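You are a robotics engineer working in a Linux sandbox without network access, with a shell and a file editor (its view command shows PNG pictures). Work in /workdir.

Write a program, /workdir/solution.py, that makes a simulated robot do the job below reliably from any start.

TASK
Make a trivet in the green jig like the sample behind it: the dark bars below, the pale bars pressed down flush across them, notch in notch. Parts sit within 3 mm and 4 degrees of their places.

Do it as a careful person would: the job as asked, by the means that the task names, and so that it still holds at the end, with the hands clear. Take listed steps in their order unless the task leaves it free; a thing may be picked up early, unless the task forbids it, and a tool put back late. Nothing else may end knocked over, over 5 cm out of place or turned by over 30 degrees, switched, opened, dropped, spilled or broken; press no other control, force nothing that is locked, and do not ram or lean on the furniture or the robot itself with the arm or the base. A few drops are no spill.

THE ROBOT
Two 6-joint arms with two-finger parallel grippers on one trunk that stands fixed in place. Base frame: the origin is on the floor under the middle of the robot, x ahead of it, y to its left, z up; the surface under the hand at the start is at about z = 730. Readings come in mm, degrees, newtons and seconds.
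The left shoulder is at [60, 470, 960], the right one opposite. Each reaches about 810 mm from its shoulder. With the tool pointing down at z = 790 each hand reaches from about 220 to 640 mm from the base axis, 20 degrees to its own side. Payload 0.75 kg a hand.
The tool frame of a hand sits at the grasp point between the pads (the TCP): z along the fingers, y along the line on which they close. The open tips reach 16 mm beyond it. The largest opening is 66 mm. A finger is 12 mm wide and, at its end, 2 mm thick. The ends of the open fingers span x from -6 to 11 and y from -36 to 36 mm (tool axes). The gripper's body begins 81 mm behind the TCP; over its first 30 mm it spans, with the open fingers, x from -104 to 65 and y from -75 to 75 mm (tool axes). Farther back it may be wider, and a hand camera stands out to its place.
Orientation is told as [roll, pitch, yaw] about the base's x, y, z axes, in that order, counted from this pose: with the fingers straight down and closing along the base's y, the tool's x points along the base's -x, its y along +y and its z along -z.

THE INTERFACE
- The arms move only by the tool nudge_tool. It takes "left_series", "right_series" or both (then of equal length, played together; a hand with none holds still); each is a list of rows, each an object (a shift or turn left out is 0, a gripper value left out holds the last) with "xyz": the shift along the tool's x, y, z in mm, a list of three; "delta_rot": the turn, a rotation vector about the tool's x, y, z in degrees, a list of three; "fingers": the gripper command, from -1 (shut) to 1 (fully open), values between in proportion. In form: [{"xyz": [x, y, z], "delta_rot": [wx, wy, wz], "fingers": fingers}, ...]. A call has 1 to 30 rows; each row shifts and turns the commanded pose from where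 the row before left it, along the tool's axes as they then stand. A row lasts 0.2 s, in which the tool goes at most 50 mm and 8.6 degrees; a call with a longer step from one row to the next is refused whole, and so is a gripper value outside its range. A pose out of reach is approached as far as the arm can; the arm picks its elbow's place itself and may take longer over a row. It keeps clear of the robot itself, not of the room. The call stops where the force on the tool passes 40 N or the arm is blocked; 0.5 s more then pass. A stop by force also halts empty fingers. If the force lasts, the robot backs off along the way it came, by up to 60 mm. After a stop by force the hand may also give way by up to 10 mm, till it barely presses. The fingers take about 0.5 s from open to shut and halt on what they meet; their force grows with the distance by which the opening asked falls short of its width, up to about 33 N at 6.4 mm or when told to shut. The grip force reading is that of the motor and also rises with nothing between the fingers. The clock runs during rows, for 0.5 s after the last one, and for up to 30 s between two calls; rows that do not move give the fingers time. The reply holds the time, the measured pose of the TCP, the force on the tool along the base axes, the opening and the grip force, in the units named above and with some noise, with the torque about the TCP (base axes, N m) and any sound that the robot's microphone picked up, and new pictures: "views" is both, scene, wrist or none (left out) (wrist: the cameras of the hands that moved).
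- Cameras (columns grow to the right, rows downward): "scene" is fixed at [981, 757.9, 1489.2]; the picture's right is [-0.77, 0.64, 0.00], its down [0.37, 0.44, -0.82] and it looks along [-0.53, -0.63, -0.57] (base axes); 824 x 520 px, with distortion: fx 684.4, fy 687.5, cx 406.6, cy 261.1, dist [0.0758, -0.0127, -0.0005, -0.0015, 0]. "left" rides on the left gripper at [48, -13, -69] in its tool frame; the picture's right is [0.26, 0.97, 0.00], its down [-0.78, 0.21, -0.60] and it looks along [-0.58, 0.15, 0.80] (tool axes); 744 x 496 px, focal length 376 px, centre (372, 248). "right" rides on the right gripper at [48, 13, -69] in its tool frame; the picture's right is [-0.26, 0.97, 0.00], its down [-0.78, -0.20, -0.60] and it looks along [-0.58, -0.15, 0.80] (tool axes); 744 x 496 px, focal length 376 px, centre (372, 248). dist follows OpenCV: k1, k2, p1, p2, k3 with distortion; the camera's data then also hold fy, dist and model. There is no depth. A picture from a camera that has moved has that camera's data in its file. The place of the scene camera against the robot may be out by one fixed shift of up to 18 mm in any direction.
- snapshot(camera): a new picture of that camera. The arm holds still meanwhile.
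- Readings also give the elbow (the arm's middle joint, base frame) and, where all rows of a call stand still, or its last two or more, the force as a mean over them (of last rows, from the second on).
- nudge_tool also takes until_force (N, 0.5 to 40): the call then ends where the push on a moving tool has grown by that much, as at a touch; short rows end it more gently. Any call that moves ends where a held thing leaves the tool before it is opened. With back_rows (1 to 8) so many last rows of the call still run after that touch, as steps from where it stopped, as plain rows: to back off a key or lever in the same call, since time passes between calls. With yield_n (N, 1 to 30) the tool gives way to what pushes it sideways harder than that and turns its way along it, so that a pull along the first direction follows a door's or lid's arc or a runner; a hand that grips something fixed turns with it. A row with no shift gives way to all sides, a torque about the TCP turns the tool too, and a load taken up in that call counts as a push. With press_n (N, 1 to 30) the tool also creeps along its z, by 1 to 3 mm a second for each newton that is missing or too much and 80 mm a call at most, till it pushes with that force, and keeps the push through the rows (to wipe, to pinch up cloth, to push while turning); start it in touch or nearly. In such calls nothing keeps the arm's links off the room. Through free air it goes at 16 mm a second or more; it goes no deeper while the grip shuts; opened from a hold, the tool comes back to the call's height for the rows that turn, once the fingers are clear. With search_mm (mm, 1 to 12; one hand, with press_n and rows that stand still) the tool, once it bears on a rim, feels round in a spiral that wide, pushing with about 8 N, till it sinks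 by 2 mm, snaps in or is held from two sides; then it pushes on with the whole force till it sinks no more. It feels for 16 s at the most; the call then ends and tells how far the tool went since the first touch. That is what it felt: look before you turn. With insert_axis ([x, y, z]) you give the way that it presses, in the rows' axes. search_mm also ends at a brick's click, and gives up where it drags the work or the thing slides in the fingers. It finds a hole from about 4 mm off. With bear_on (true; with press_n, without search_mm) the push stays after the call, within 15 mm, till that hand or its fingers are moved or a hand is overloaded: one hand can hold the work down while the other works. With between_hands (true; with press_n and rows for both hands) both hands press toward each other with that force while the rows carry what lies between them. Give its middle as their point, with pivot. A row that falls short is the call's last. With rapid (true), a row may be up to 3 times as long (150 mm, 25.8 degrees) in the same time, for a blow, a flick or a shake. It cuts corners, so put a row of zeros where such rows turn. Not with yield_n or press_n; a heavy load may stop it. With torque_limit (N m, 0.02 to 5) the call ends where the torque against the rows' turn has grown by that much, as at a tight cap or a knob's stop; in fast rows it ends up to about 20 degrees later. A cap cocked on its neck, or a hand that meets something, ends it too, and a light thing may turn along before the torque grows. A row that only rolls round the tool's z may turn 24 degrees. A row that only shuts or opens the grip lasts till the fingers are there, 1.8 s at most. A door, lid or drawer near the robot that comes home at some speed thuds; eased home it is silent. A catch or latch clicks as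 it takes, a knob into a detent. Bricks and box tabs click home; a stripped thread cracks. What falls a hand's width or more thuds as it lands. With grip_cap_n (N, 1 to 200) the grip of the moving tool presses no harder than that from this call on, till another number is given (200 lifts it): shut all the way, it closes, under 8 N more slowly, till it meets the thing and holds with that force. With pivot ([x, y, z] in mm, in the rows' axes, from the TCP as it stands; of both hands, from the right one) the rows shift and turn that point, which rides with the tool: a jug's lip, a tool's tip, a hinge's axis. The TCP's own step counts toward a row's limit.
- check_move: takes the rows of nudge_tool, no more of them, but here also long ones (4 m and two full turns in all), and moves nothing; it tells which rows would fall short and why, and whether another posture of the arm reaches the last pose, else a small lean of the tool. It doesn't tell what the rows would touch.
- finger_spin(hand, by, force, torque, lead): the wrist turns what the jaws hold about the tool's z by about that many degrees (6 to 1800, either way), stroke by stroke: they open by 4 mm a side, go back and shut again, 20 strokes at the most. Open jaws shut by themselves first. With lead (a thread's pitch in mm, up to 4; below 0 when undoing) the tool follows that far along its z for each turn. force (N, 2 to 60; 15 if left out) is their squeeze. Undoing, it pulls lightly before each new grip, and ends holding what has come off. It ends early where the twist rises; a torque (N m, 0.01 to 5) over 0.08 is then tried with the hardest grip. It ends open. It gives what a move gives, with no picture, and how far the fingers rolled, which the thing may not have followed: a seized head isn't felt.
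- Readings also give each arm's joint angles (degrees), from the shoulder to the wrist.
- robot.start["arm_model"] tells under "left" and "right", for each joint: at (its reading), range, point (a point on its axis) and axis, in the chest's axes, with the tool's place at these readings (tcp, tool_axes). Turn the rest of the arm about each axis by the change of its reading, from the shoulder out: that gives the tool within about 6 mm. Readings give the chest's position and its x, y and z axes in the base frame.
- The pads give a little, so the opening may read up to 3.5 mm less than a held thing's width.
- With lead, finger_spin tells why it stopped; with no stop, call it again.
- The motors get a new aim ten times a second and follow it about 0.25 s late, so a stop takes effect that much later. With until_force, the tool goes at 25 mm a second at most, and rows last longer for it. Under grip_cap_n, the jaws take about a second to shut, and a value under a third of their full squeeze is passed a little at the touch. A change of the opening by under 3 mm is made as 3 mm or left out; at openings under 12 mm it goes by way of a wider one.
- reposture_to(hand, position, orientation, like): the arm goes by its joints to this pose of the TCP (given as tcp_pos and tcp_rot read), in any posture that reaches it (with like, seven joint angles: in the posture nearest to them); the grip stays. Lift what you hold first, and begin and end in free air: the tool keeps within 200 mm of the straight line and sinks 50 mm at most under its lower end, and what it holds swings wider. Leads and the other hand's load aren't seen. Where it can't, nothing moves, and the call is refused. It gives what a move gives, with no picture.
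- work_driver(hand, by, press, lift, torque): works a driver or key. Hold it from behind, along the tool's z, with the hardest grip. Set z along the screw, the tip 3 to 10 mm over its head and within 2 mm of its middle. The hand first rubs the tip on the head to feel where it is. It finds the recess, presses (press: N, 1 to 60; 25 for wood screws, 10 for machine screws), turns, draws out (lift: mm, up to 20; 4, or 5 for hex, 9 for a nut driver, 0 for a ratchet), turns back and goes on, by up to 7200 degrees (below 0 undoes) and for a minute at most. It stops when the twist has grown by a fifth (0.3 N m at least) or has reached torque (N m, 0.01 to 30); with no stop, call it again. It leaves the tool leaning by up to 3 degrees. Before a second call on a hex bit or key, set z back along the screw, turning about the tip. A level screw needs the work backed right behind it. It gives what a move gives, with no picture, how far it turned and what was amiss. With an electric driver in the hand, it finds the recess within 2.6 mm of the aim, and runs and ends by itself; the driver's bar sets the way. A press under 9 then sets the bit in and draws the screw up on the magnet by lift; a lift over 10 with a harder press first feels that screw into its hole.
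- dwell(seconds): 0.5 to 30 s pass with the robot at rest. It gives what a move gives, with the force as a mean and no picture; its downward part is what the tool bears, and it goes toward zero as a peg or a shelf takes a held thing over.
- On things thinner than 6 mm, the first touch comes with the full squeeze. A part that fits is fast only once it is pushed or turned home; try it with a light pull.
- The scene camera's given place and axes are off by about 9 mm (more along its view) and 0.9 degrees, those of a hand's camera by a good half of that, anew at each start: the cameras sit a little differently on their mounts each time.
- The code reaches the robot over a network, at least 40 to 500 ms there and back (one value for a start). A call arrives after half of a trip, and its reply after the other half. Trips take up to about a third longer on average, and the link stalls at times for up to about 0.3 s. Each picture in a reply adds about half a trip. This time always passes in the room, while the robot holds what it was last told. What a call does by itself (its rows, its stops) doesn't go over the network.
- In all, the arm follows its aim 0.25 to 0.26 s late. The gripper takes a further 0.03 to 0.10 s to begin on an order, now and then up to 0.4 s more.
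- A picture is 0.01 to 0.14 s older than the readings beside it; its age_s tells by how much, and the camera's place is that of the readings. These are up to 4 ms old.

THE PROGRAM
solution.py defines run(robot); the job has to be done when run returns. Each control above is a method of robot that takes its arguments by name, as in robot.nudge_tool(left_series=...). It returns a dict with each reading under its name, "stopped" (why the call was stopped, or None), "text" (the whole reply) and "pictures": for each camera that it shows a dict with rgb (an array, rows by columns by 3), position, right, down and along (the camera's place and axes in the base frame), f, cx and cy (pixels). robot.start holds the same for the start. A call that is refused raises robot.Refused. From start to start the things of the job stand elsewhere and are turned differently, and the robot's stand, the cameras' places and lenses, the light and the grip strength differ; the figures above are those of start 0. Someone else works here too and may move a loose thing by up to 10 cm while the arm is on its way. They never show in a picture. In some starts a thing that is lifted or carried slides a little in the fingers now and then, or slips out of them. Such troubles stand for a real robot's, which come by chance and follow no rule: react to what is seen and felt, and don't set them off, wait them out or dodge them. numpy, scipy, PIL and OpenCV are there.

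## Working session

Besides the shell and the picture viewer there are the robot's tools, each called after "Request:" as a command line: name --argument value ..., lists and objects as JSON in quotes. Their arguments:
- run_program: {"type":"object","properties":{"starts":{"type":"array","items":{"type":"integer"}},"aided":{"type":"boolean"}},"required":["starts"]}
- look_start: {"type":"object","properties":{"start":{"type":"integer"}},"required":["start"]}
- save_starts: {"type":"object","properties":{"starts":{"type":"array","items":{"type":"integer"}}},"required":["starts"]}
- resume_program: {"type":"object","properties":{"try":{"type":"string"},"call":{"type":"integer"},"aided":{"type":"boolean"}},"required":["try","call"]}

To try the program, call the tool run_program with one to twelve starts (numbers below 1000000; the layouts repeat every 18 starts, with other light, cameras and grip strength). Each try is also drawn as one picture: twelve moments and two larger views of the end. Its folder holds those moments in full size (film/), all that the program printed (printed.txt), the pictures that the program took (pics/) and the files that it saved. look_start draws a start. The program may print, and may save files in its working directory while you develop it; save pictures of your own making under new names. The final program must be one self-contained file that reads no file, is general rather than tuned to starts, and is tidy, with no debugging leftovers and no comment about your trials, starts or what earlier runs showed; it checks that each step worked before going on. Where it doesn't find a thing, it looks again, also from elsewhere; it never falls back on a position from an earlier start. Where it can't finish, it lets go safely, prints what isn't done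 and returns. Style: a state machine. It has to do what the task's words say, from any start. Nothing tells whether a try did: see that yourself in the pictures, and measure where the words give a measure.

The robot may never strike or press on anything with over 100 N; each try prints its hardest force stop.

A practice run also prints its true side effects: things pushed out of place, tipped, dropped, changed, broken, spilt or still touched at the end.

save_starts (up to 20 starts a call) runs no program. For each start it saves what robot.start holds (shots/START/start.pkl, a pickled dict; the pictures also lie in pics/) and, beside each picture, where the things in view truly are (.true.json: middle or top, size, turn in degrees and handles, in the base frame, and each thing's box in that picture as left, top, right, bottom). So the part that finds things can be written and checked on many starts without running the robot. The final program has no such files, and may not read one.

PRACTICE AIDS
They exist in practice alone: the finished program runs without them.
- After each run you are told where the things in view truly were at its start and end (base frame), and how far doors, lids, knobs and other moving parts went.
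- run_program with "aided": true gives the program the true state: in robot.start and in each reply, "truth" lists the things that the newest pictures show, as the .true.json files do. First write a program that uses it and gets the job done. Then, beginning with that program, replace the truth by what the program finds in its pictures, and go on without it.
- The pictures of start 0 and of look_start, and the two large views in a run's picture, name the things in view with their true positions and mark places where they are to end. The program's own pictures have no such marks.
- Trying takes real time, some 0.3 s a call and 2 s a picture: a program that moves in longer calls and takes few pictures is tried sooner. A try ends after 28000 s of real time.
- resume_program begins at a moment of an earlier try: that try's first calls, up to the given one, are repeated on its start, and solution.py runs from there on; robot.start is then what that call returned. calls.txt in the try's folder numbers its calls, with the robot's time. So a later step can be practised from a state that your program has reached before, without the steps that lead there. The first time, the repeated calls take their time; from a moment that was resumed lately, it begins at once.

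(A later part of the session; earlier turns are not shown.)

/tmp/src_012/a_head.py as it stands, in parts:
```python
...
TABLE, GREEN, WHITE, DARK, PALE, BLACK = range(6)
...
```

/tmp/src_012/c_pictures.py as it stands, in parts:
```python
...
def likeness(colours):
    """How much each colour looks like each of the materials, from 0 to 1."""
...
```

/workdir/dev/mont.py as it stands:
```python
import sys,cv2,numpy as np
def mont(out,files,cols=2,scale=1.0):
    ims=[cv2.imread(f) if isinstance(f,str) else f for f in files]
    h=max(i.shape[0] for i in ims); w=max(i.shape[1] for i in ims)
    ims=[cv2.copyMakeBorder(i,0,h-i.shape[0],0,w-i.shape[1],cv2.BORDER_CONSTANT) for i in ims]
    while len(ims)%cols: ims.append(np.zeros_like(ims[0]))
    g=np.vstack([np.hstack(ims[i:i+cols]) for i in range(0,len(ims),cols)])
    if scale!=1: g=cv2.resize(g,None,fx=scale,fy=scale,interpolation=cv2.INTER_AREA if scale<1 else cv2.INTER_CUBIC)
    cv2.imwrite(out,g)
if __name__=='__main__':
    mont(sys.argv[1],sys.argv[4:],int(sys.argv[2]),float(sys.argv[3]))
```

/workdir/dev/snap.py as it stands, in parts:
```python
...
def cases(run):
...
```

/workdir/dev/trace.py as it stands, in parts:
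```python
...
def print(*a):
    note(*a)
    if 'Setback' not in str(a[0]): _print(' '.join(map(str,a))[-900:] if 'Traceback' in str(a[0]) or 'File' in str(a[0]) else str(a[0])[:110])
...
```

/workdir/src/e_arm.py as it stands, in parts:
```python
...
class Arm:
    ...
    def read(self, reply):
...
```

View /workdir/pics/m.png

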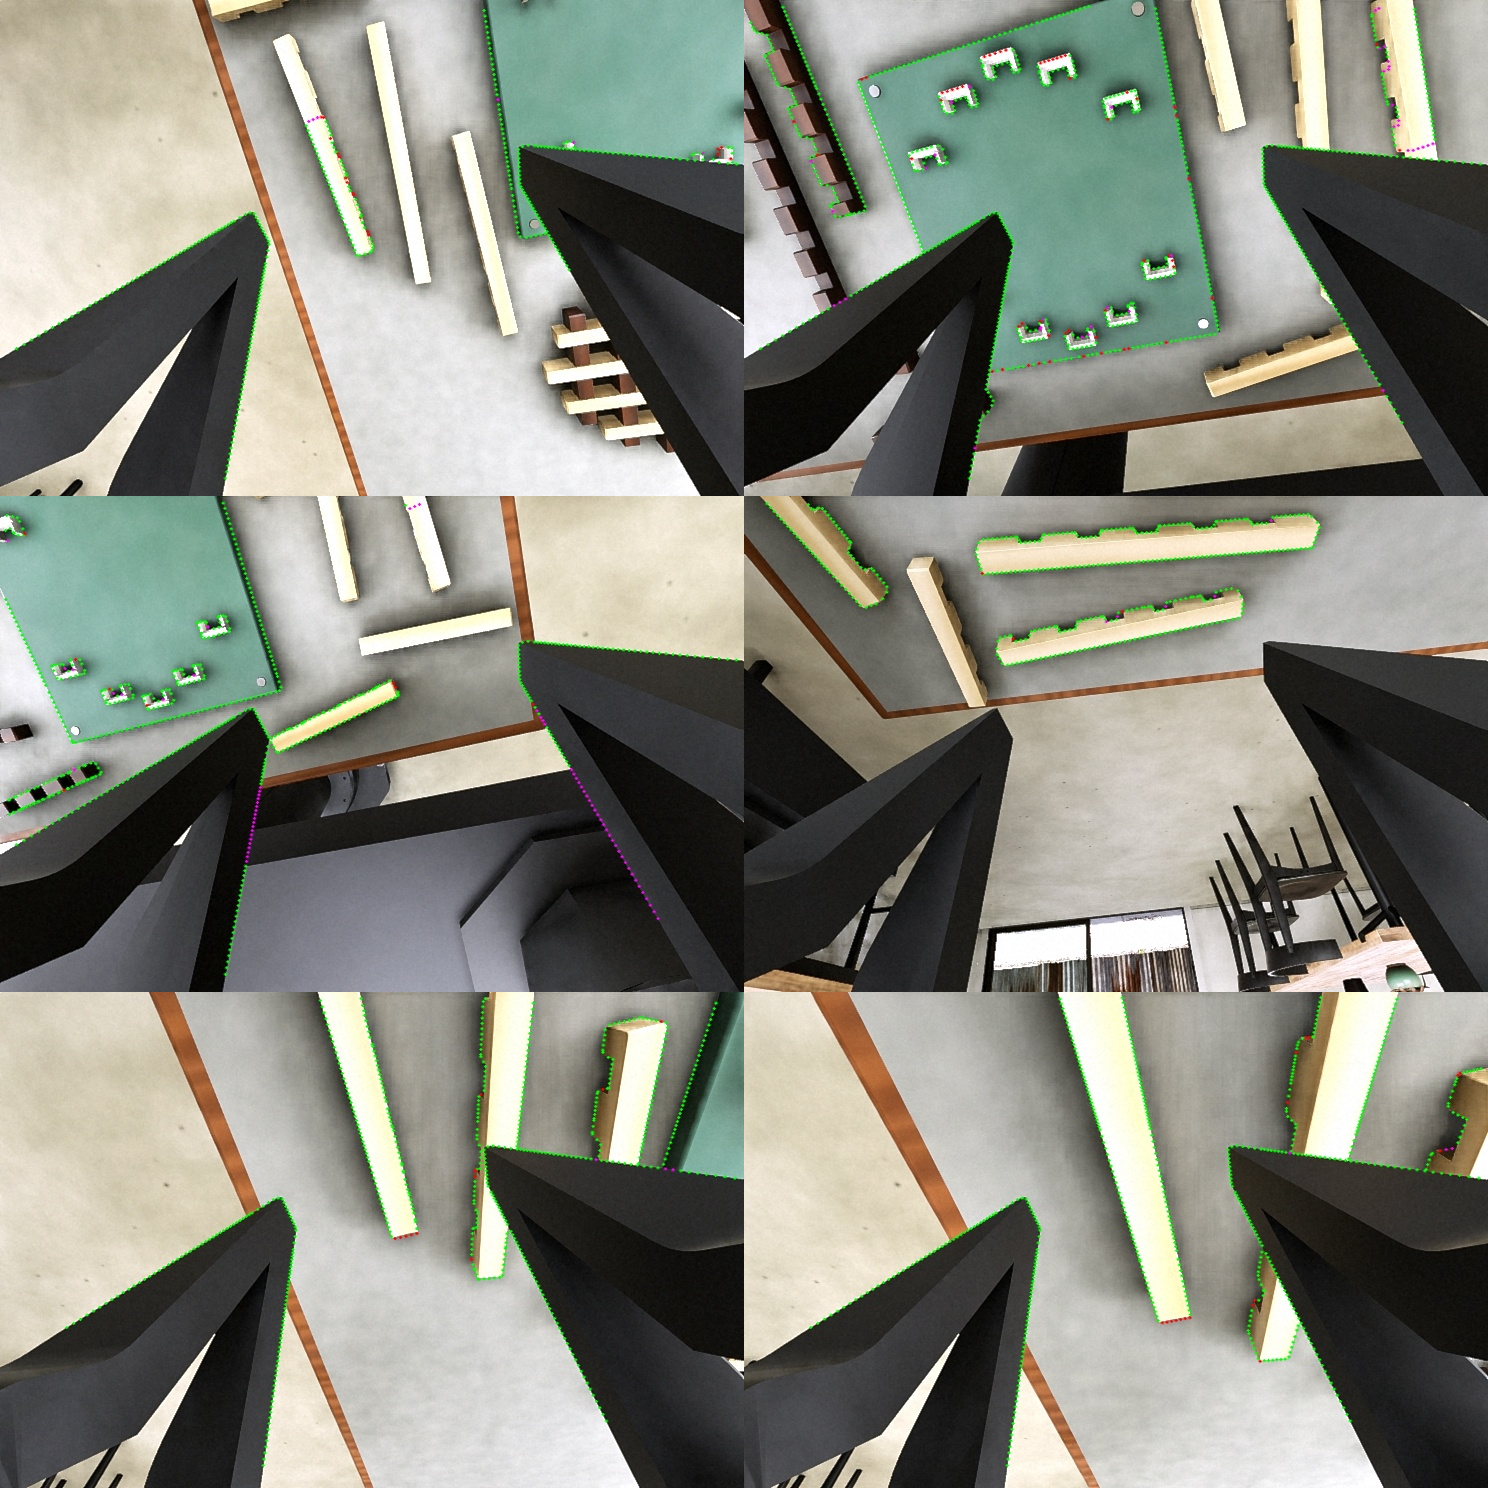

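```bash
cd /workdir; awk '/^#203/,/^#260/' runs/014_start114/trace.txt | cut -c1-200 | grep -vE "^     (hover|creep|push) #[0-9]+ \[" | head -50; echo ....;  awk '/^#386/,0' runs/014_start114/trace.txt | cut -c1-200 | grep -vE "^     (hover|creep|push) #[0-9]+ \[" | head -70
```

```text
#203 t=375 right pale 190 mm bar [ 537.3 -323.8  739. ] -> 1 cost 0.0 tilt -0 off -20 roll 0 lean 0
   fit v55 approach n=2 0.97  bar [-0.4  0.1  0. ] [0. 0. 0.] tool [-0.8 -1.4 -0.4] op 49.5
   fit v56 approach n=2 0.98  bar [-0.2  0.   0. ] [ 0. -0. -0.] tool [-0.8 -0.5  0.1] op 49.5
   fit v57 carry n=3 0.97  bar [-4.5 -1.2  2.2] [ 3.7 -0.8 -0. ] tool [-0.4 -0.8 -0.2] op 12.9
   fit v58 insert n=3 0.72  bar [-8.4  0.3 -2.3] [1.2 4.  0.9] tool [-0.   0.4 -0.8] op 12.9
   stopped in insert the bar has moved in the fingers
Setback in INSERT: the bar has moved in the fingers
   recover #212 -> CARRY
   fit v59 carry n=3 0.79  bar [ 2.9  0.2 -1.1] [ 0.5 -0.2 -0.1] tool [ 0.  -0.   0.1] op 12.9
   fit v60 lay_down n=3 0.94  bar [-2.1 -0.   0.7] [-0.4  0.3  0.1] tool [-1.  -0.2 -0.3] op 12.9
     hover #214 z ends [755.2 758.4] [0.1 1.5 3.6]
     creep #215 z ends [745.3 745.3] [-8.2 -2.7  3.6]
     creep #216 z ends [742.2 741.5] [-10.   -4.5   9.9]
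     push #217 z ends [742.  741.5] [ 6.7  2.7 11.4]
   lay_down #217 -> RELEASE
     push #218 z ends [742.  741.7] [-2.9 -0.5 -0.5]
   inspect ('table', False) -> CHOOSE
   find v61 right []
   find v62 right []
   find v63 right []
   find v64 right []
   find v65 scene []
   find v66 right []
   find v67 right []
   examine p190 at [ 474. -294.  739.] [0. 0. 0.]
   fit v68 search n=18 0.95  bar [-0.2 -3.5  0. ] [-0.5  0.   0.2] tool [0. 0. 0.] op 65.7
   fit v69 search n=12 0.95  bar [-0. -0. -0.] [-0.6 -0.   0. ] tool [0. 0. 0.] op 65.7
   examined True [ 473.8 -297.5  739. ] [-1.  0.  0.]
   search #231 -> CHOOSE
#231 t=448 right pale 190 mm bar [ 473.9 -297.6  739. ] -> 1 cost 0.1 tilt -0 off -20 roll 0 lean 0
   fit v70 approach n=2 0.98  bar [-0.8  0.1  0. ] [ 0.  -0.   0.1] tool [-0.3 -0.2 -0.2] op 49.8
   fit v71 approach n=2 0.98  bar [ 0.1 -0.   0. ] [-0.  -0.  -0.1] tool [-0.8 -0.1  0.3] op 49.8
   fit v72 carry n=3 0.98  bar [-4.2 -1.   1.9] [ 3.6 -0.8 -0.1] tool [-0.2 -0.3  0. ] op 12.9
   fit v73 insert n=3 0.80  bar [-6.   0.3 -2.8] [1.5 3.6 0.8] tool [ 0.   0.4 -0.6] op 12.9
   stopped in insert the bar has moved in the fingers
Setback in INSERT: the bar has moved in the fingers
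   recover #240 -> CARRY
   fit v74 carry n=3 0.88  bar [ 2.8  0.1 -0.7] [ 0.3 -0.5 -0.1] tool [-0.   0.2 -0. ] op 12.9
   fit v75 lay_down n=3 0.96  bar [-3.1 -0.1  0.9] [-0.4  0.5  0.1] tool [-0.3  0.   0. ] op 12.9
     hover #242 z ends [755.1 758.5] [1.4 0.6 3.8]
     creep #243 z ends [745.1 745.8] [-6.5 -2.8  4.2]
     creep #244 z ends [741.3 741.3] [-9.2 -4.9  7.8]
     push #245 z ends [741.3 741.4] [-0.1 -0.4  7.3]
   lay_down #245 -> RELEASE
     push #246 z ends [741.3 741.6] [-3.  -1.1 -0.9]
   inspect ('table', False) -> CHOOSE
   find v76 right []
   examine p190 at [ 478. -296.  739.] [0. 0. 0.]
   fit v77 search n=18 0.95  bar [-2.1 -2.3  0.1] [-0.3  0.   0.4] tool [0. 0. 0.] op 65.7
   fit v78 search n=12 0.95  bar [-0. -0.  0.] [-0.3 -0.   0. ] tool [0. 0. 0.] op 65.7
....
#386 t=689 right pale 124 mm bar [ 274.4 -187.   739. ] -> 4 cost 1.6 tilt 24 off 15 roll 0 lean 0
   fit v107 approach n=2 0.97  bar [ 0.2 -1.6  0. ] [-0. -0.  0.] tool [-0.6  1.7  0.2] op 49.5
   fit v108 approach n=2 0.92  bar [-0.1 -0.   0. ] [-0. -0. -0.] tool [-0.4  0.3 -0.6] op 49.5
   fit v109 carry n=3 0.94  bar [-0.2 -0.   0.1] [ 0.1 -0.1  0.3] tool [-0.1  0.4 -0.1] op 12.9
   fit v110 insert n=3 0.89  bar [ 0.2  0.  -0.1] [-0.2 -0.4 -0.1] tool [-0.5 -0.4 -0.4] op 12.9
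     hover #395 along -0.5 across 0.7/0.7 h 40.5/38.9
   fit v111 insert n=3 0.97  bar [-0.   0.  -0.3] [-0. -0. -0.] tool [-0.1 -0.  -0.4] op 12.9
     hover #396 along 0.7 across -1.1/-0.6 h 38.3/36.1
   fit v112 insert n=2 0.96  bar [-0.1  0.  -0.2] [ 0.  0. -0.] tool [ 0.1 -0.3  0.2] op 12.9
     creep #397 along 0.9 across -2.1/-1.5 h 33.8/31.7
     creep #398 along 0.0 across -1.0/-0.1 h 26.5/24.8
     creep #399 along -0.5 across -0.4/0.5 h 23.6/22.1
     creep #400 along -1.1 across -0.0/0.9 h 12.5/12.1
     creep #401 along -0.9 across -0.3/0.8 h 9.2/8.8
     push #402 along -0.2 across 0.5/-0.7 h 7.4/8.6 F [ 2.7  3.3 17. ] 5
     creep #403 along -0.8 across 1.2/0.2 h 8.0/10.3
     creep #404 along -4.8 across 0.8/-0.8 h 6.7/9.9
     push #405 along -4.6 across 0.6/-1.4 h 6.6/9.5 F [-5.2 -4.2 15.6] 5
     creep #406 along -3.3 across -0.1/-2.2 h 6.3/9.4
     push #407 along -3.0 across -0.1/-2.2 h 6.4/9.4 F [-19.6 -12.3  18. ] 5
     creep #408 along -4.1 across 1.0/-0.8 h 6.8/10.3
     push #409 along -3.8 across 0.6/-1.2 h 7.0/9.6 F [-11.5  -6.1  14.5] 5
     push #410 along -4.1 across 0.9/-1.7 h 5.7/9.4 F [ 4.6  6.  23.2] 10
     push #411 along -4.1 across 0.8/-1.7 h 6.6/10.1 F [-9.8 -5.3  2.4] 0
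   fit v113 inspect n=2 0.92  bar [-0.2 -0.4  9. ] [-0.1 -1.7  0.7] tool [-1.4 -0.7 -0.7] op 66.0
   inspect [1.  9.1] -> PRESS
   press_on right lean 10 p124 force 17 h 8.3
   press_on right lean 25 p124 force 17 h 9.0
   press_on right lean 9 p124 force 24 h 8.1
   press_on right lean 18 p124 force 24 h 9.0
   press_on right lean 25 p124 force 24 h 8.6
   press_on right lean 11 p124 force 17 h 8.3
   press_on right lean 25 p124 force 17 h 8.2
   press #452 -> CHOOSE
   find v114 right []
   examine p124 at [535.9 -46.5 769. ] [ 0.  0. 92.]
   fit v115 search n=18 0.92  bar [ 9.4  0.3 -8.9] [-0.1  1.8 -2.5] tool [0. 0. 0.] op 65.7
   fit v116 search n=12 0.92  bar [ 0.1  0.  -0.2] [0.1 2.3 0. ] tool [0. 0. 0.] op 65.7
   examined True [545.3 -46.2 759.9] [ 2. -0. 90.]
   search #455 -> CHOOSE
#455 t=801 right pale 124 mm bar [545.3 -46.2 759.9] -> 4 cost 1.7 tilt 24 off 15 roll 0 lean 0
   fit v117 approach n=2 0.95  bar [-0.3 -0.2  0.1] [ 0.  -1.4  0.1] tool [-0.6 -1.  -0.3] op 49.8
   fit v118 approach n=2 0.98  bar [0.1 0.  0.1] [-0.1 -0.9  0.1] tool [-0.4 -0.3 -0.2] op 49.8
   fit v119 carry n=3 0.97  bar [ 0.4 -0.1  0.1] [-0.2 -0.1 -0.2] tool [ 0.  -0.2 -0. ] op 12.9
   fit v120 insert n=3 0.95  bar [ 0.1  0.  -0.1] [ 0.  -0.1  0. ] tool [-0.3  0.   0.2] op 12.9
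     hover #465 along 0.8 across -1.0/0.1 h 48.3/50.0
   fit v121 insert n=2 0.97  bar [ 0.  0. -0.] [ 0. -0.  0.] tool [-0.2 -0.4 -0.3] op 12.9
     hover #466 along 0.4 across -0.4/-0.1 h 37.6/39.5
   fit v122 insert n=2 0.97  bar [ 0.  0. -0.] [-0. -0.  0.] tool [0. 0. 0.] op 12.9
     creep #467 along 0.5 across -0.7/-0.7 h 29.8/31.3
     creep #468 along 1.0 across -0.1/-0.1 h 21.7/23.1
     creep #469 along -0.5 across 1.2/1.0 h 18.9/19.8
     creep #470 along 0.1 across 0.4/0.2 h 13.0/13.7
     creep #471 along -0.3 across 0.6/0.4 h 8.5/9.0
     push #472 along 0.2 across 0.4/1.7 h 2.5/0.9 F [5.4 6.2 6.6] 5
     push #473 along 0.6 across 0.2/1.6 h 3.3/2.0 F [ 7.5  6.2 -0.8] 0
   fit v123 inspect n=2 0.96  bar [-0.7  0.2  0.6] [ 0.2 -0.4  0. ] tool [-0.3 -0.3 -0.2] op 65.7
   inspect [0.8 0.9] -> PRESS
   press_on right lean 9 p124 force 17 h 0.3
   press_on right lean 25 p124 force 17 h 0.2
   press #488 -> CHOOSE
   verify v124 [('d124', [0.1, 0.2]), ('d190', [0.4, 1.4]), ('d218', [0.2, 1.2]), ('d190', [0.1, 1.0]), ('d124', [0.2, 0.6]), ('p124', [0.5, 0.2]), ('p190', [0.4, 0.6]), ('p218', [0.3, 0.4]), ('p190',
   calib [ 1.6  0.4 -0.3 -4.3 -0.5  5.5] [ 0.  -0.1  0.2 -0.1  0.1  0. ] [ 0.1  1.1 -0.8 -0.4  0.5 -0. ] [0.3]
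   calib [-0.1 -0.6  0.9  0.5 -0.9 -0.3] [ 0.   0.2 -0.3  0.7 -0.   0. ] [-0.2 -0.2  0.   0.8 -0.  -0.7] [0.3]
   finish #495 -> DONE
```

```bash
cd /workdir; r=runs/014_start114; dev/py dev/mont.py pics/m.png 2 1 $r/v057* $r/v058* $r/v112* $r/v113* $r/v116* $r/v118*
```

```text
(no output)
```

View /workdir/pics/m.png

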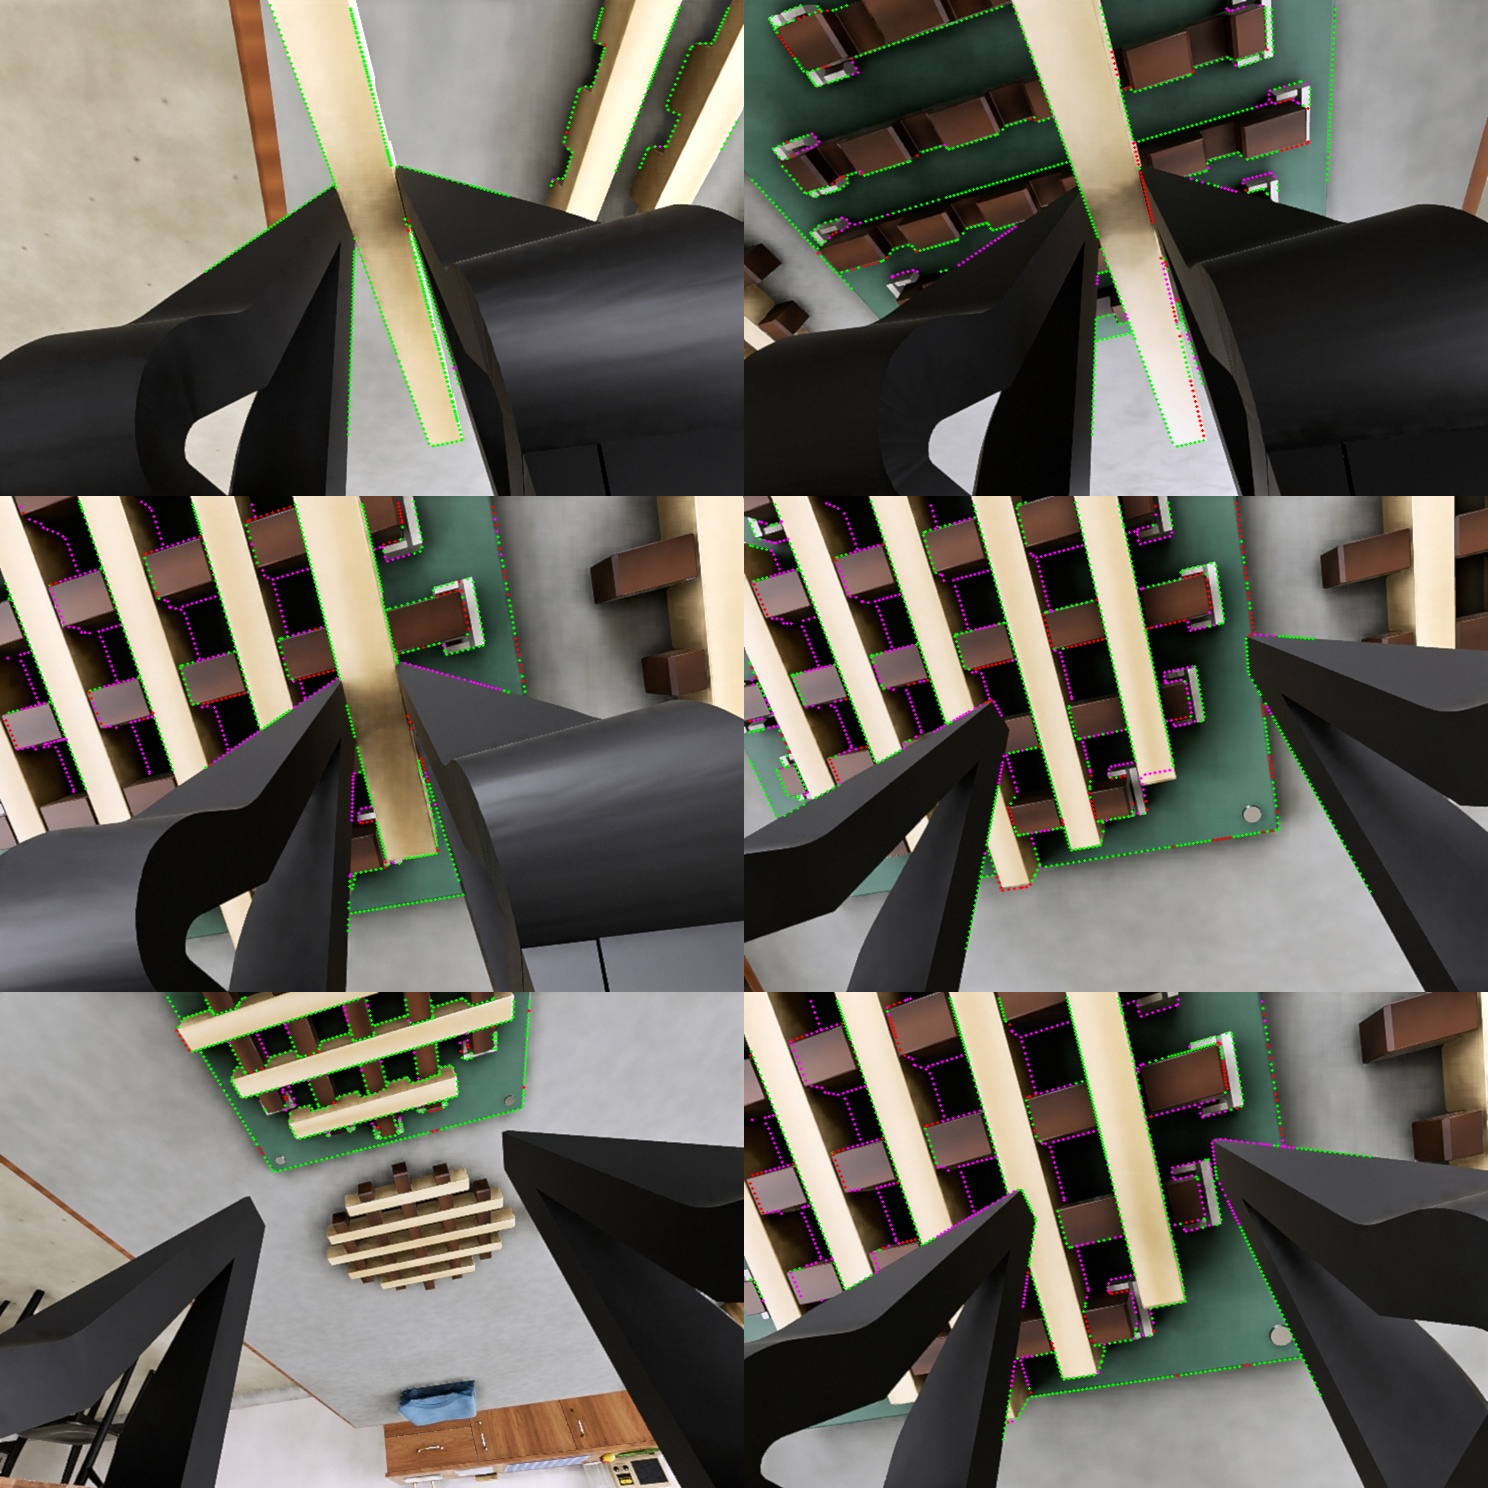

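```bash
cd /workdir; cat > dev/q2.py <<'EOF'
import re,glob,sys
for f in sorted(sum([glob.glob(f'/workdir/runs/{r}_*/trace.txt') for r in sys.argv[1:]],[])):
    L=open(f).read().split('\n'); head=None; seq=[]
    def flush(tail):
        n=sum(1 for l in seq if 'push' in l and l.endswith(' 5'))
        if n>1: 
            print(f.split('/')[3],head[:110]); 
            k=next(i for i,l in enumerate(seq) if 'push' in l and l.endswith(' 5'))
            print('   ',' | '.join(re.sub(r' F .*\]','',l.strip()).replace('along ','a').replace('across ','c').replace('creep ','').replace('h ','h') for l in seq[k:]),'=>',tail.strip()[:60])
        return n
    tot=0
    for l in L:
        if l.startswith('#'): head=l; seq=[]
        elif 'along' in l: seq.append(l)
        elif seq and ('inspect [' in l or 'inspect (' in l or 'Setback' in l): tot+=flush(l)>0; seq=[]
EOF
python3 dev/q2.py 010 013 014
```

```text
013_start104 #320 t=624 right pale 124 mm bar [ 319.2 -208.9  739. ] -> 4 cost 1.6 tilt 24 off 15 roll 0 lean 0
    push#339 a0.4 c-2.0/-2.7 h8.1/8.6 5 | #340 a-0.9 c2.1/-0.1 h3.6/6.4 | push#341 a-0.9 c1.7/-0.3 h2.7/4.6 5 | push#342 a-1.0 c2.1/-0.7 h-0.3/3.0 10 | push#343 a-0.2 c1.6/-1.0 h-1.1/1.8 0 => inspect [1.  0.6] -> PRESS
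013_start105 #253 t=506 right pale 124 mm bar [ 359.5 -293.   739. ] -> 0 cost 0.1 tilt -0 off -20 roll 0 lean 0
    push#268 a-0.3 c-0.6/-0.4 h7.9/7.7 5 | #269 a-0.6 c-0.6/0.2 h10.5/11.1 | #270 a-1.5 c0.8/1.6 h9.8/9.8 | #271 a-0.7 c0.2/0.7 h8.0/7.9 | push#272 a-2.1 c0.6/1.0 h2.3/1.8 5 | push#273 a-2.3 c0.5/0.8 h0.0/-0.6 10 | push#274 a-2.0 c0.5/0.9 h0.2/-0.5 0 => inspect [ 0.5 -0.5] -> PRESS
014_start107 #211 t=382 right pale 124 mm bar [ 382.5 -207.1  739. ] -> 0 cost 0.5 tilt 14 off -22 roll 0 lean 0
    push#229 a-0.7 c-0.2/-0.8 h8.2/8.0 5 | #230 a-2.0 c0.7/0.4 h9.5/9.8 | #231 a-2.1 c0.6/0.6 h9.9/10.4 | push#232 a-1.1 c0.6/0.6 h4.7/4.3 5 | push#233 a-0.9 c0.7/0.7 h1.3/1.1 10 | push#234 a-0.3 c-0.1/0.1 h0.9/1.0 0 => inspect [ 0.7 -0.5] -> PRESS
014_start112 #212 t=487 right pale 124 mm bar [ 469.6 -398.9  739. ] -> 0 cost 0.0 tilt -0 off -20 roll 0 lean 0
    push#227 a0.5 c-0.7/-1.0 h8.7/8.9 5 | #228 a2.0 c-1.3/-0.3 h12.6/14.3 | #229 a1.8 c-1.2/-0.6 h13.0/14.8 | #230 a-1.1 c0.2/0.5 h13.3/14.8 | #231 a-1.6 c-0.1/0.2 h8.8/9.3 | push#232 a-1.2 c-0.4/-0.1 h8.6/9.0 5 | #233 a-1.0 c-0.6/-0.2 h8.9/9.1 | #234 a-0.7 c-0.9/-0.1 h8.9/9.2 | #235 a-0.4 c-1.0/-0.2 h9.0/9.3 | #236 a1.2 c-1.2/-0.4 h9.0/9.4 | push#237 a1.3 c-1.4/-0.6 h8.9/9.3 5 | #238 a0.1 c-1.0/0.1 h14.4/15.7 | #239 a-0.2 c0.2/0.5 h14.4/15.8 | #240 a-0.4 c0.4/0.7 h14.5/16.0 | #241 a-2.1 c0.4/0.8 h9.4/9.5 | push#242 a-2.1 c0.1/0.6 h8.9/9.5 5 | push#243 a-2.2 c-0.0/0.6 h8.2/8.7 10 => Setback in PUSH_IN: the bar did not go down
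014_start114 #386 t=689 right pale 124 mm bar [ 274.4 -187.   739. ] -> 4 cost 1.6 tilt 24 off 15 roll 0 lean 0
    push#402 a-0.2 c0.5/-0.7 h7.4/8.6 5 | #403 a-0.8 c1.2/0.2 h8.0/10.3 | #404 a-4.8 c0.8/-0.8 h6.7/9.9 | push#405 a-4.6 c0.6/-1.4 h6.6/9.5 5 | #406 a-3.3 c-0.1/-2.2 h6.3/9.4 | push#407 a-3.0 c-0.1/-2.2 h6.4/9.4 5 | #408 a-4.1 c1.0/-0.8 h6.8/10.3 | push#409 a-3.8 c0.6/-1.2 h7.0/9.6 5 | push#410 a-4.1 c0.9/-1.7 h5.7/9.4 10 | push#411 a-4.1 c0.8/-1.7 h6.6/10.1 0 => inspect [1.  9.1] -> PRESS
014_start115 #282 t=545 right pale 218 mm bar [ 518.  -242.8  739. ] -> 2 cost 0.1 tilt -0 off -20 roll 0 lean 0
    push#300 a-0.4 c-1.1/-0.9 h6.8/7.4 5 | #301 a-0.6 c0.3/0.9 h7.8/8.1 | push#302 a-2.3 c0.1/0.5 h0.9/1.2 5 | push#303 a-1.5 c-0.3/0.2 h-0.5/0.5 0 => inspect [0.3 0. ] -> PRESS
014_start116 #211 t=460 right pale 190 mm bar [ 453.  -261.4  739. ] -> 1 cost 0.1 tilt -0 off -20 roll 0 lean 0
    push#229 a-1.5 c-0.9/-1.0 h8.6/9.0 5 | #230 a-1.1 c-0.9/-1.6 h8.5/8.8 | push#231 a-0.8 c-1.1/-1.9 h7.9/7.7 5 | #232 a0.9 c-1.5/-2.2 h6.7/6.2 | push#233 a-0.9 c-0.5/-1.5 h0.4/1.5 5 | push#234 a-0.8 c-0.2/-1.3 h0.9/2.6 0 => inspect [ 0.3 -0.4] -> PRESS
014_start117 #266 t=484 right pale 190 mm bar [ 563.2 -235.   739. ] -> 3 cost 0.1 tilt -0 off -20 roll 0 lean 0
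    push#283 a0.3 c-1.6/-1.4 h7.4/7.7 5 | #284 a-0.8 c-0.2/1.3 h7.6/6.4 | push#285 a-1.0 c0.1/1.7 h1.5/0.3 5 | push#286 a-0.6 c-0.5/1.1 h0.7/0.0 0 => inspect [ 0.3 -0.7] -> PRESS
014_start118 #172 t=365 right pale 124 mm bar [ 318.5 -185.7  739. ] -> 0 cost 0.0 tilt -0 off -20 roll 0 lean 0
    push#189 a0.8 c-0.8/-0.4 h7.3/7.3 5 | #190 a0.2 c-1.0/-0.8 h8.7/8.7 | push#191 a-1.0 c-0.1/0.1 h0.5/0.4 5 | push#192 a-0.7 c-0.2/-0.0 h1.0/0.6 0 => inspect [0.6 0.7] -> PRESS
```

```bash
cd /workdir; cat > dev/q3.py <<'EOF'
import re,glob,sys
import numpy as np
for f in sorted(sum([glob.glob(f'/workdir/runs/{r}_*/trace.txt') for r in sys.argv[1:]],[])):
    L=open(f).read().split('\n'); head=None
    for l in L:
        if l.startswith('#'): head=l
        m=re.match(r'   fit (v\d+) (carry|insert|lay_down) n=(\d+) ([\d.]+) .*bar \[(.*?)\] \[(.*?)\]',l)
        if m and head:
            d=np.array(m[5].split(),float); a=np.array(m[6].split(),float)
            if np.abs(d).max()>1.5 or np.abs(a).max()>2: print(f.split('/')[3],head.split()[0],' '.join(head.split()[2:5]),m[1],m[2],m[3],m[4],d,a)
EOF
python3 dev/q3.py 010 013 014
```

```text
010_start38 #12 left dark 190 v14 insert 3 0.78 [-1.   0.2  0.8] [-0.7 -2.4  0.6]
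010_start38 #30 left dark 124 v18 carry 3 0.83 [-5.   0.3  1.8] [ 0.6 -0.4  0.2]
010_start38 #30 left dark 124 v19 insert 3 0.78 [ 2.  -0.   0.6] [ 0.1 -0.4  0. ]
010_start38 #49 left dark 218 v29 insert 3 0.69 [-1.2  0.2 -0.3] [ 0.7 -3.5  0.7]
010_start38 #71 left dark 190 v34 carry 3 0.87 [-2.3  0.9  3.5] [-1.3 -1.5 -0.1]
010_start38 #71 left dark 190 v35 insert 3 0.91 [ 1.  -0.7 -1.8] [1.9 1.3 0.4]
010_start39 #12 left dark 124 v11 carry 3 0.87 [-0.2  0.2 -0.2] [ 1.9 -2.9  0.7]
010_start39 #107 left dark 124 v44 carry 3 0.78 [-1.2  0.2 -0.1] [ 1.9 -2.7  0.8]
010_start40 #82 right dark 218 v37 carry 3 0.87 [ 0.4 -0.4 -0.8] [-0.1  6.9  2.1]
010_start40 #82 right dark 218 v38 insert 3 0.85 [ 0.2  0.1 -1.5] [ 0.3 -3.5 -1.2]
010_start42 #116 left dark 124 v47 carry 3 0.81 [-0.3  0.5  2.1] [-0.4 -5.2  1.1]
010_start42 #116 left dark 124 v48 lay_down 3 0.93 [ 0.2 -0.2 -0.6] [ 2.5  0.8 -0.2]
010_start42 #152 right pale 190 v59 carry 3 0.98 [-0.2 -0.5  0.5] [ 2.4 -1.1 -0.6]
010_start42 #152 right pale 190 v60 insert 3 0.91 [-4.4  0.3 -1.1] [-1.2  2.   0.6]
010_start42 #152 right pale 190 v63 carry 3 0.90 [ 2.8 -0.1 -1.1] [-0.4 -1.3  0.7]
010_start42 #193 right pale 218 v70 carry 3 0.85 [ 0.  -0.6  0.9] [ 2.5 -1.9 -0.2]
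010_start42 #193 right pale 218 v71 insert 3 0.70 [-1.3  0.1 -1.2] [0.8 3.  0.7]
010_start43 #38 left dark 190 v23 carry 3 0.86 [-4.7  0.8  4.8] [ 1.7 -5.   1.3]
010_start46 #87 left dark 190 v42 carry 3 0.75 [ 0.1 -0.7  0.5] [ 3.1  0.9 -0.1]
010_start46 #115 right dark 190 v47 carry 3 0.97 [-0.6 -0.4  0.4] [ 2.1 -0.5  0. ]
010_start46 #196 right pale 190 v78 carry 3 0.89 [ 0.2 -0.1 -2.6] [ 0.4 -3.3  0. ]
010_start46 #254 right pale 218 v91 insert 3 0.94 [-0.   0.   2.5] [-0.1  3.3  0.2]
010_start47 #15 left dark 124 v12 carry 3 0.97 [-2.   0.2  1.4] [-0.4 -0.2 -0.1]
010_start47 #103 left dark 190 v48 lay_down 3 0.96 [0.7 0.  1.8] [ 0.   2.4 -0.1]
010_start48 #14 left dark 124 v12 carry 3 0.87 [-2.  -0.  -0.1] [-0.6  0.2  0.4]
010_start48 #186 right pale 190 v80 carry 3 0.88 [ 0.  -0.1 -1.9] [-0.1  6.6 -0.4]
010_start50 #233 left dark 124 v167 carry 3 0.44 [-2.8  0.5  2.3] [-0.1 -2.2  0.1]
010_start50 #233 left dark 124 v170 insert 47 0.83 [38.4 -0.1  0.2] [0.2 0.2 0. ]
010_start50 #339 left dark 190 v250 carry 3 0.40 [-1.6  0.3  3.7] [-0.6 -0.2  0.8]
010_start50 #339 left dark 190 v252 insert 3 0.84 [ 1.  -0.3 -2. ] [-0.6  0.8 -0.1]
010_start50 #358 left dark 218 v259 carry 47 0.75 [-18.5  -0.6 -65.2] [ 0.8 87.3 -1.2]
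010_start51 #14 left dark 124 v13 insert 3 0.90 [ 2.2 -0.1  0.1] [-2.   2.2 -0.1]
010_start51 #92 left dark 190 v40 carry 3 0.85 [-2.3  0.7  4.9] [-0.2  2.2  0.3]
010_start51 #92 left dark 190 v41 lay_down 3 0.93 [ 0.8 -0.3 -1.6] [ 0.7  0.8 -0.3]
010_start51 #278 right pale 190 v90 insert 3 0.89 [ 1.3 -0.1  1.3] [0.1 2.6 0.2]
010_start52 #39 left dark 124 v35 carry 47 0.84 [32.  -0.3 -8.4] [ 0.4  0.3 -0.2]
010_start52 #81 left dark 190 v51 carry 3 0.93 [ 1.9  0.4 -7.6] [0.4 5.9 0.1]
010_start52 #123 left dark 190 v68 insert 3 0.92 [-1.8 -0.2  0.5] [ 0.9 -0.   0.2]
010_start52 #255 right pale 190 v105 insert 3 0.92 [-0.   0.   1.1] [0.1 2.3 0.3]
010_start52 #289 right pale 218 v112 insert 3 0.93 [ 1.1 -0.   2. ] [0.2 2.9 0.2]
010_start52 #376 right pale 124 v129 carry 3 0.93 [  9.  -0. -14.] [-0.4 19.3 -0. ]
010_start52 #420 right pale 124 v142 insert 3 0.89 [-0.9  0.2  0.6] [ 0.8 -4.2  0.4]
010_start52 #445 right pale 124 v151 insert 3 0.88 [-4.3  0.2  5.2] [-0.4 -6.8 -0.2]
013_start100 #12 left dark 124 v12 insert 3 0.89 [ 0.  -0.   2.3] [ 0.2  3.2 -0. ]
013_start100 #78 left dark 218 v31 insert 3 0.73 [-0.1 -0.   3. ] [-0.1 -3.9 -0.1]
013_start100 #137 left dark 124 v45 insert 3 0.88 [-1.9 -0.1  2.5] [-0.2 -2.5 -0. ]
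013_start102 #184 right dark 218 v57 insert 3 0.85 [-1.2  0.   3.7] [ 0.2 -2.1  0.1]
013_start103 #239 right pale 124 v65 carry 3 0.96 [-1.9 -0.  -0.1] [ 0.1  0.  -0.2]
013_start103 #239 right pale 124 v66 insert 3 0.92 [0.4 0.  1.3] [-0.   3.1  0.2]
013_start103 #306 right pale 124 v80 insert 3 0.95 [-1.2 -0.   1.2] [ 0.2 -3.1  0. ]
013_start105 #14 left dark 124 v12 carry 3 0.92 [-1.8 -0.   0.3] [ 0.   0.7 -0.1]
013_start106 #14 left dark 124 v12 carry 3 0.94 [-1.6 -0.   0.2] [ 0.  -0.1  0.1]
013_start107 #14 left dark 124 v12 carry 3 0.92 [-0.7  0.2 -3.7] [ 0.6 -0.1 -0.2]
013_start107 #37 left dark 124 v23 carry 3 0.92 [-1.9  0.1 -1.5] [ 0.7  1.  -0.1]
013_start107 #80 left dark 124 v50 carry 3 0.92 [-2.2  0.1 -2.2] [ 0.3  0.6 -0.1]
013_start107 #226 left dark 124 v161 carry 3 0.67 [-3.2  0.  -2.1] [ 0.4  0.8 -0.1]
013_start107 #226 left dark 124 v162 carry 47 0.88 [35.5 -0.1 -0.6] [ 0.  -0.2  0. ]
013_start107 #226 left dark 124 v164 carry 3 0.91 [-0.5 -0.  -1.9] [-0.6  1.4  0. ]
013_start107 #226 left dark 124 v174 carry 3 0.92 [ 0.2 -0.1 -0.8] [0.1 2.4 0. ]
013_start107 #347 left dark 190 v249 carry 3 0.62 [-2.7 -0.1 -1.8] [ 0.2  0.1 -0.1]
013_start107 #488 left dark 190 v351 carry 3 0.84 [-2.2  0.3 -8.1] [ 0.2 -0.3  0. ]
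013_start107 #612 left dark 190 v444 carry 3 0.91 [-2.8  0.1 -3.9] [  1.6 -11.4  -0.9]
013_start107 #612 left dark 190 v446 lay_down 47 0.75 [0.3 0.1 2.3] [0.1 1.6 0.1]
013_start107 #612 left dark 190 v447 carry 3 0.55 [-2.  -0.2 -3.9] [-0.2 -0.7  0. ]
013_start107 #612 left dark 190 v448 carry 47 0.73 [ 2.1  0.2 -1.7] [ 0.1 -3.2  0.1]
013_start107 #731 left dark 124 v560 lay_down 3 0.71 [0.1 0.  1.7] [-0.2  2.1  0.1]
013_start107 #731 left dark 124 v564 carry 3 0.69 [0.1 0.  0.4] [ 0.1  2.2 -0.1]
013_start108 #169 right dark 190 v51 insert 3 0.92 [-0.1  0.   3. ] [ 0.   3.9 -0. ]
013_start109 #160 left dark 218 v49 carry 3 0.92 [ 0.4  0.1 -1.6] [-0.9 -1.2  0.1]
013_start110 #42 left dark 124 v18 carry 3 0.91 [-1.7 -0.   0.2] [ 0.3  0.4 -0.1]
013_start110 #72 left dark 218 v27 insert 47 0.82 [ 5.2 -0.   9.4] [-0.3 26.1 -0.1]
013_start110 #72 left dark 218 v30 insert 3 0.55 [ 2.   0.  -0.6] [ 0.  -0.5 -0. ]
013_start110 #72 left dark 218 v31 insert 47 0.85 [-5.1  0.  -7.6] [ -0.5 -16.9   0.2]
013_start111 #14 left dark 124 v12 carry 3 0.93 [-2.6  0.  -0.2] [ 0.1  0.4 -0.2]
013_start111 #132 right dark 190 v43 carry 3 0.93 [-1.7  0.2 -1. ] [0.2 0.9 0.6]
014_start107 #361 left pale 124 v86 lay_down 2 0.94 [-1.6 -0.1 -0. ] [ 0.2 -0.5  0.1]
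014_start112 #179 right dark 190 v68 insert 2 0.93 [0.6 0.1 0.6] [-0.7  2.2  0.4]
014_start112 #212 right pale 124 v74 carry 3 0.96 [-0.2 -0.5  0.7] [ 2.5 -0.8  0.1]
014_start112 #212 right pale 124 v79 carry 47 0.79 [39.3  0.2 -0.4] [ 0.1 -0.7  0.2]
014_start112 #212 right pale 124 v82 insert 47 0.85 [40.1  0.4 -0.4] [0.  0.4 0. ]
014_start113 #193 right pale 190 v58 insert 3 0.96 [-2.3  0.2 -1. ] [-0.4 -1.1 -0.2]
014_start114 #203 right pale 190 v57 carry 3 0.97 [-4.5 -1.2  2.2] [ 3.7 -0.8 -0. ]
014_start114 #203 right pale 190 v58 insert 3 0.72 [-8.4  0.3 -2.3] [1.2 4.  0.9]
014_start114 #203 right pale 190 v59 carry 3 0.79 [ 2.9  0.2 -1.1] [ 0.5 -0.2 -0.1]
014_start114 #203 right pale 190 v60 lay_down 3 0.94 [-2.1 -0.   0.7] [-0.4  0.3  0.1]
014_start114 #231 right pale 190 v72 carry 3 0.98 [-4.2 -1.   1.9] [ 3.6 -0.8 -0.1]
014_start114 #231 right pale 190 v73 insert 3 0.80 [-6.   0.3 -2.8] [1.5 3.6 0.8]
014_start114 #231 right pale 190 v74 carry 3 0.88 [ 2.8  0.1 -0.7] [ 0.3 -0.5 -0.1]
014_start114 #231 right pale 190 v75 lay_down 3 0.96 [-3.1 -0.1  0.9] [-0.4  0.5  0.1]
014_start114 #252 right pale 190 v81 carry 3 0.97 [-0.3 -0.9  0.9] [ 4.  -1.  -0.1]
014_start114 #252 right pale 190 v82 insert 3 0.85 [-4.9  0.4 -2.7] [1.5 3.1 0.7]
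014_start114 #252 right pale 190 v83 insert 3 0.75 [ 1.6  0.  -0.3] [ 0.1 -0.3 -0.1]
014_start115 #157 right dark 124 v59 insert 3 0.93 [-0.2 -0.   1.8] [0.  2.9 0. ]
014_start115 #282 right pale 218 v91 insert 3 0.92 [0.6 0.  3.1] [0.2 3.3 0.2]
014_start116 #286 right pale 190 v79 insert 3 0.94 [ 1.  -0.2  1.3] [0.4 2.9 0.5]
014_start116 #317 right pale 124 v85 carry 3 0.87 [ 0.3 -0.2  1.3] [ 2.1 -0.4  0.9]
014_start117 #42 right dark 124 v18 carry 3 0.77 [-0.6  0.1 -0.1] [-2.2  0.2  0.2]
014_start118 #205 right pale 190 v62 insert 3 0.89 [-1.9  0.2 -1.7] [0.9 1.8 0.4]
014_start119 #12 left dark 124 v11 carry 3 0.97 [-1.8 -0.   0.1] [-0.1 -0.1  0. ]
014_start119 #145 left dark 190 v40 lay_down 3 0.94 [ 0.7 -0.   1.4] [-0.2  2.7 -0.1]
014_start119 #162 right dark 190 v45 insert 3 0.86 [-0.6  0.   1.8] [ 0.1  3.8 -0.1]
014_start120 #257 right pale 190 v69 insert 3 0.92 [-1.2  0.2 -2.3] [0.9 1.9 0.5]
```

```bash
cd /workdir; ls /tmp/sn_* 2>/dev/null; time dev/py dev/snap.py 014_start114:999 014_start112:999 014_start116:999 014_start118:999 014_start120:999 010_start42:999 014_start113:999 014_start115:999
```

```text
/tmp/sn_010_start38.pkl
/tmp/sn_010_start39.pkl
/tmp/sn_010_start40.pkl
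/tmp/sn_010_start43.pkl
/tmp/sn_010_start47.pkl
/tmp/sn_010_start49.pkl
/tmp/sn_010_start50.pkl
/tmp/sn_010_start51.pkl
/tmp/sn_013_start101.pkl
/tmp/sn_013_start102.pkl
/tmp/sn_013_start105.pkl
/tmp/sn_013_start110.pkl
('014_start114', 96)
('014_start116', 74)
('014_start112', 93)
('014_start118', 72)
('014_start120', 85)
('014_start113', 93)
('010_start42', 84)
('014_start115', 91)
real	4m39.558s
user	8m24.579s
sys	0m4.918s
```

```bash
cd /workdir; cat > dev/q4.py <<'EOF'
from lib import *
from snap import cases
ims=[]
for run,idx in (('014_start114',(210,211)),('010_start42',(158,159,160,161,162)),('014_start112',(219,220)),('014_start116',(324,325))):
    n=0
    for s,w,v,b in cases(run):
        if s['i'] in range(idx[0]-1,idx[-1]+2) and b.arm and n<2:
            n+=1; print(run,s['i'],s['r'])
            im=v.rgb[:,250:490,::-1].astype(np.uint8); cv2.imwrite(f'/tmp/q{len(ims)}.png',cv2.resize(im,None,fx=1.5,fy=1.5,interpolation=cv2.INTER_CUBIC)); ims.append(f'/tmp/q{len(ims)}.png')
            for row in (60,330):
                line=v.rgb[row,:,:]; 
                c0=np.argmax(np.convolve(likeness(line[None])[0,260:480,PALE],np.ones(20),'same'))+260
                e=c0+np.argmax(likeness(line[None])[0,c0:,PALE]<0.3)
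                print('   ',row,e,' '.join('%d,%d,%d'%tuple(c) for c in line[e-3:e+12]))
mont('pics/m.png',4,1,*ims) if 0 else None
import subprocess; subprocess.run(['dev/py','dev/mont.py','pics/m.png','4','1',*ims])
EOF
dev/py dev/q4.py
```

```text
014_start114 210 0.9709762532981531
    60 365 238,219,180 248,233,202 255,253,230 255,255,239 255,255,247 255,255,254 255,255,255 255,255,255 243,241,243 179,177,175 167,166,163 172,171,169 174,173,170 174,173,170 175,174,171
    330 434 225,201,154 220,199,155 225,208,173 255,254,234 255,255,248 246,243,239 204,201,200 195,193,194 196,195,195 199,199,200 196,195,195 114,111,105 63,58,50 68,63,57 56,51,47
014_start114 211 0.7197231833910035
    60 370 221,204,174 227,213,187 239,226,206 217,207,191 110,102,88 17,11,0 7,2,0 8,3,1 7,3,1 8,4,2 10,6,4 11,5,2 21,12,8 39,26,20 36,21,12
    330 425 230,217,200 230,215,200 229,215,197 229,215,197 230,216,198 230,215,197 230,215,197 230,216,200 230,216,200 231,218,202 233,221,205 242,231,216 236,225,209 223,212,198 216,208,201
010_start42 159 0.978125
    60 374 255,239,193 255,241,197 255,247,212 255,255,235 255,255,247 255,255,255 255,255,255 158,158,155 177,179,175 184,184,180 183,183,180 182,182,179 181,182,179 185,185,182 186,188,184
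    330 440 241,214,161 234,207,158 230,208,171 255,255,244 255,255,255 182,183,180 199,202,200 202,204,201 213,212,210 176,174,170 45,44,34 63,58,46 69,64,56 58,52,47 3,3,2
010_start42 160 0.9115384615384615
    60 377 237,214,173 247,225,189 250,233,203 255,255,249 131,119,100 20,7,0 27,12,3 28,11,1 72,50,39 75,50,40 73,49,38 77,52,40 80,53,41 77,51,38 78,52,41
    330 431 254,234,210 254,235,209 253,232,207 254,232,208 254,234,209 253,235,208 252,233,208 253,233,209 255,237,213 255,238,214 255,239,216 255,252,231 253,241,220 245,236,222 193,191,186
014_start112 219 0.9609375
    60 378 255,254,208 255,255,215 255,255,227 255,255,251 255,255,255 255,255,255 255,255,255 191,188,191 188,185,184 192,192,188 190,191,186 191,189,186 193,193,189 189,189,186 189,188,185
    330 441 252,223,165 249,225,169 247,231,187 255,255,235 255,255,251 215,214,210 218,219,217 220,219,220 221,220,220 226,223,224 226,222,222 227,221,221 220,217,215 226,221,222 241,236,238
014_start112 220 0.9352226720647774
    60 381 252,233,195 243,227,194 255,246,222 255,245,231 85,79,64 11,6,0 28,24,16 27,26,17 27,27,17 28,27,20 30,28,19 30,31,22 28,27,20 33,33,24 39,36,27
    330 436 253,245,223 254,247,226 255,249,228 255,250,230 255,252,230 255,252,235 251,250,242 255,255,255 255,255,252 223,232,220 149,170,157 146,177,169 147,181,174 147,180,173 148,183,174
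014_start116 324 0.8688524590163934
    60 368 255,250,224 255,253,228 247,239,214 255,255,234 255,255,243 227,222,201 106,101,79 104,102,90 103,101,94 104,100,95 105,104,97 107,107,98 106,108,100 108,110,101 106,106,97
    330 426 243,224,191 237,221,188 235,224,196 255,255,237 255,255,244 243,235,221 130,128,111 133,134,127 133,136,133 134,137,132 131,132,128 134,134,131 132,131,124 83,79,66 89,82,71
014_start116 325 0.9285714285714286
    60 372 222,204,168 231,214,187 75,68,45 17,19,7 19,29,20 20,32,26 20,32,26 22,36,30 20,34,27 21,35,27 22,35,28 20,33,27 15,28,23 16,29,20 21,34,24
    330 429 176,153,110 147,128,91 193,186,161 82,94,75 70,95,80 71,103,87 70,106,89 69,101,88 75,102,88 74,90,78 64,66,56 59,59,51 62,64,61 60,61,62 59,61,62
```

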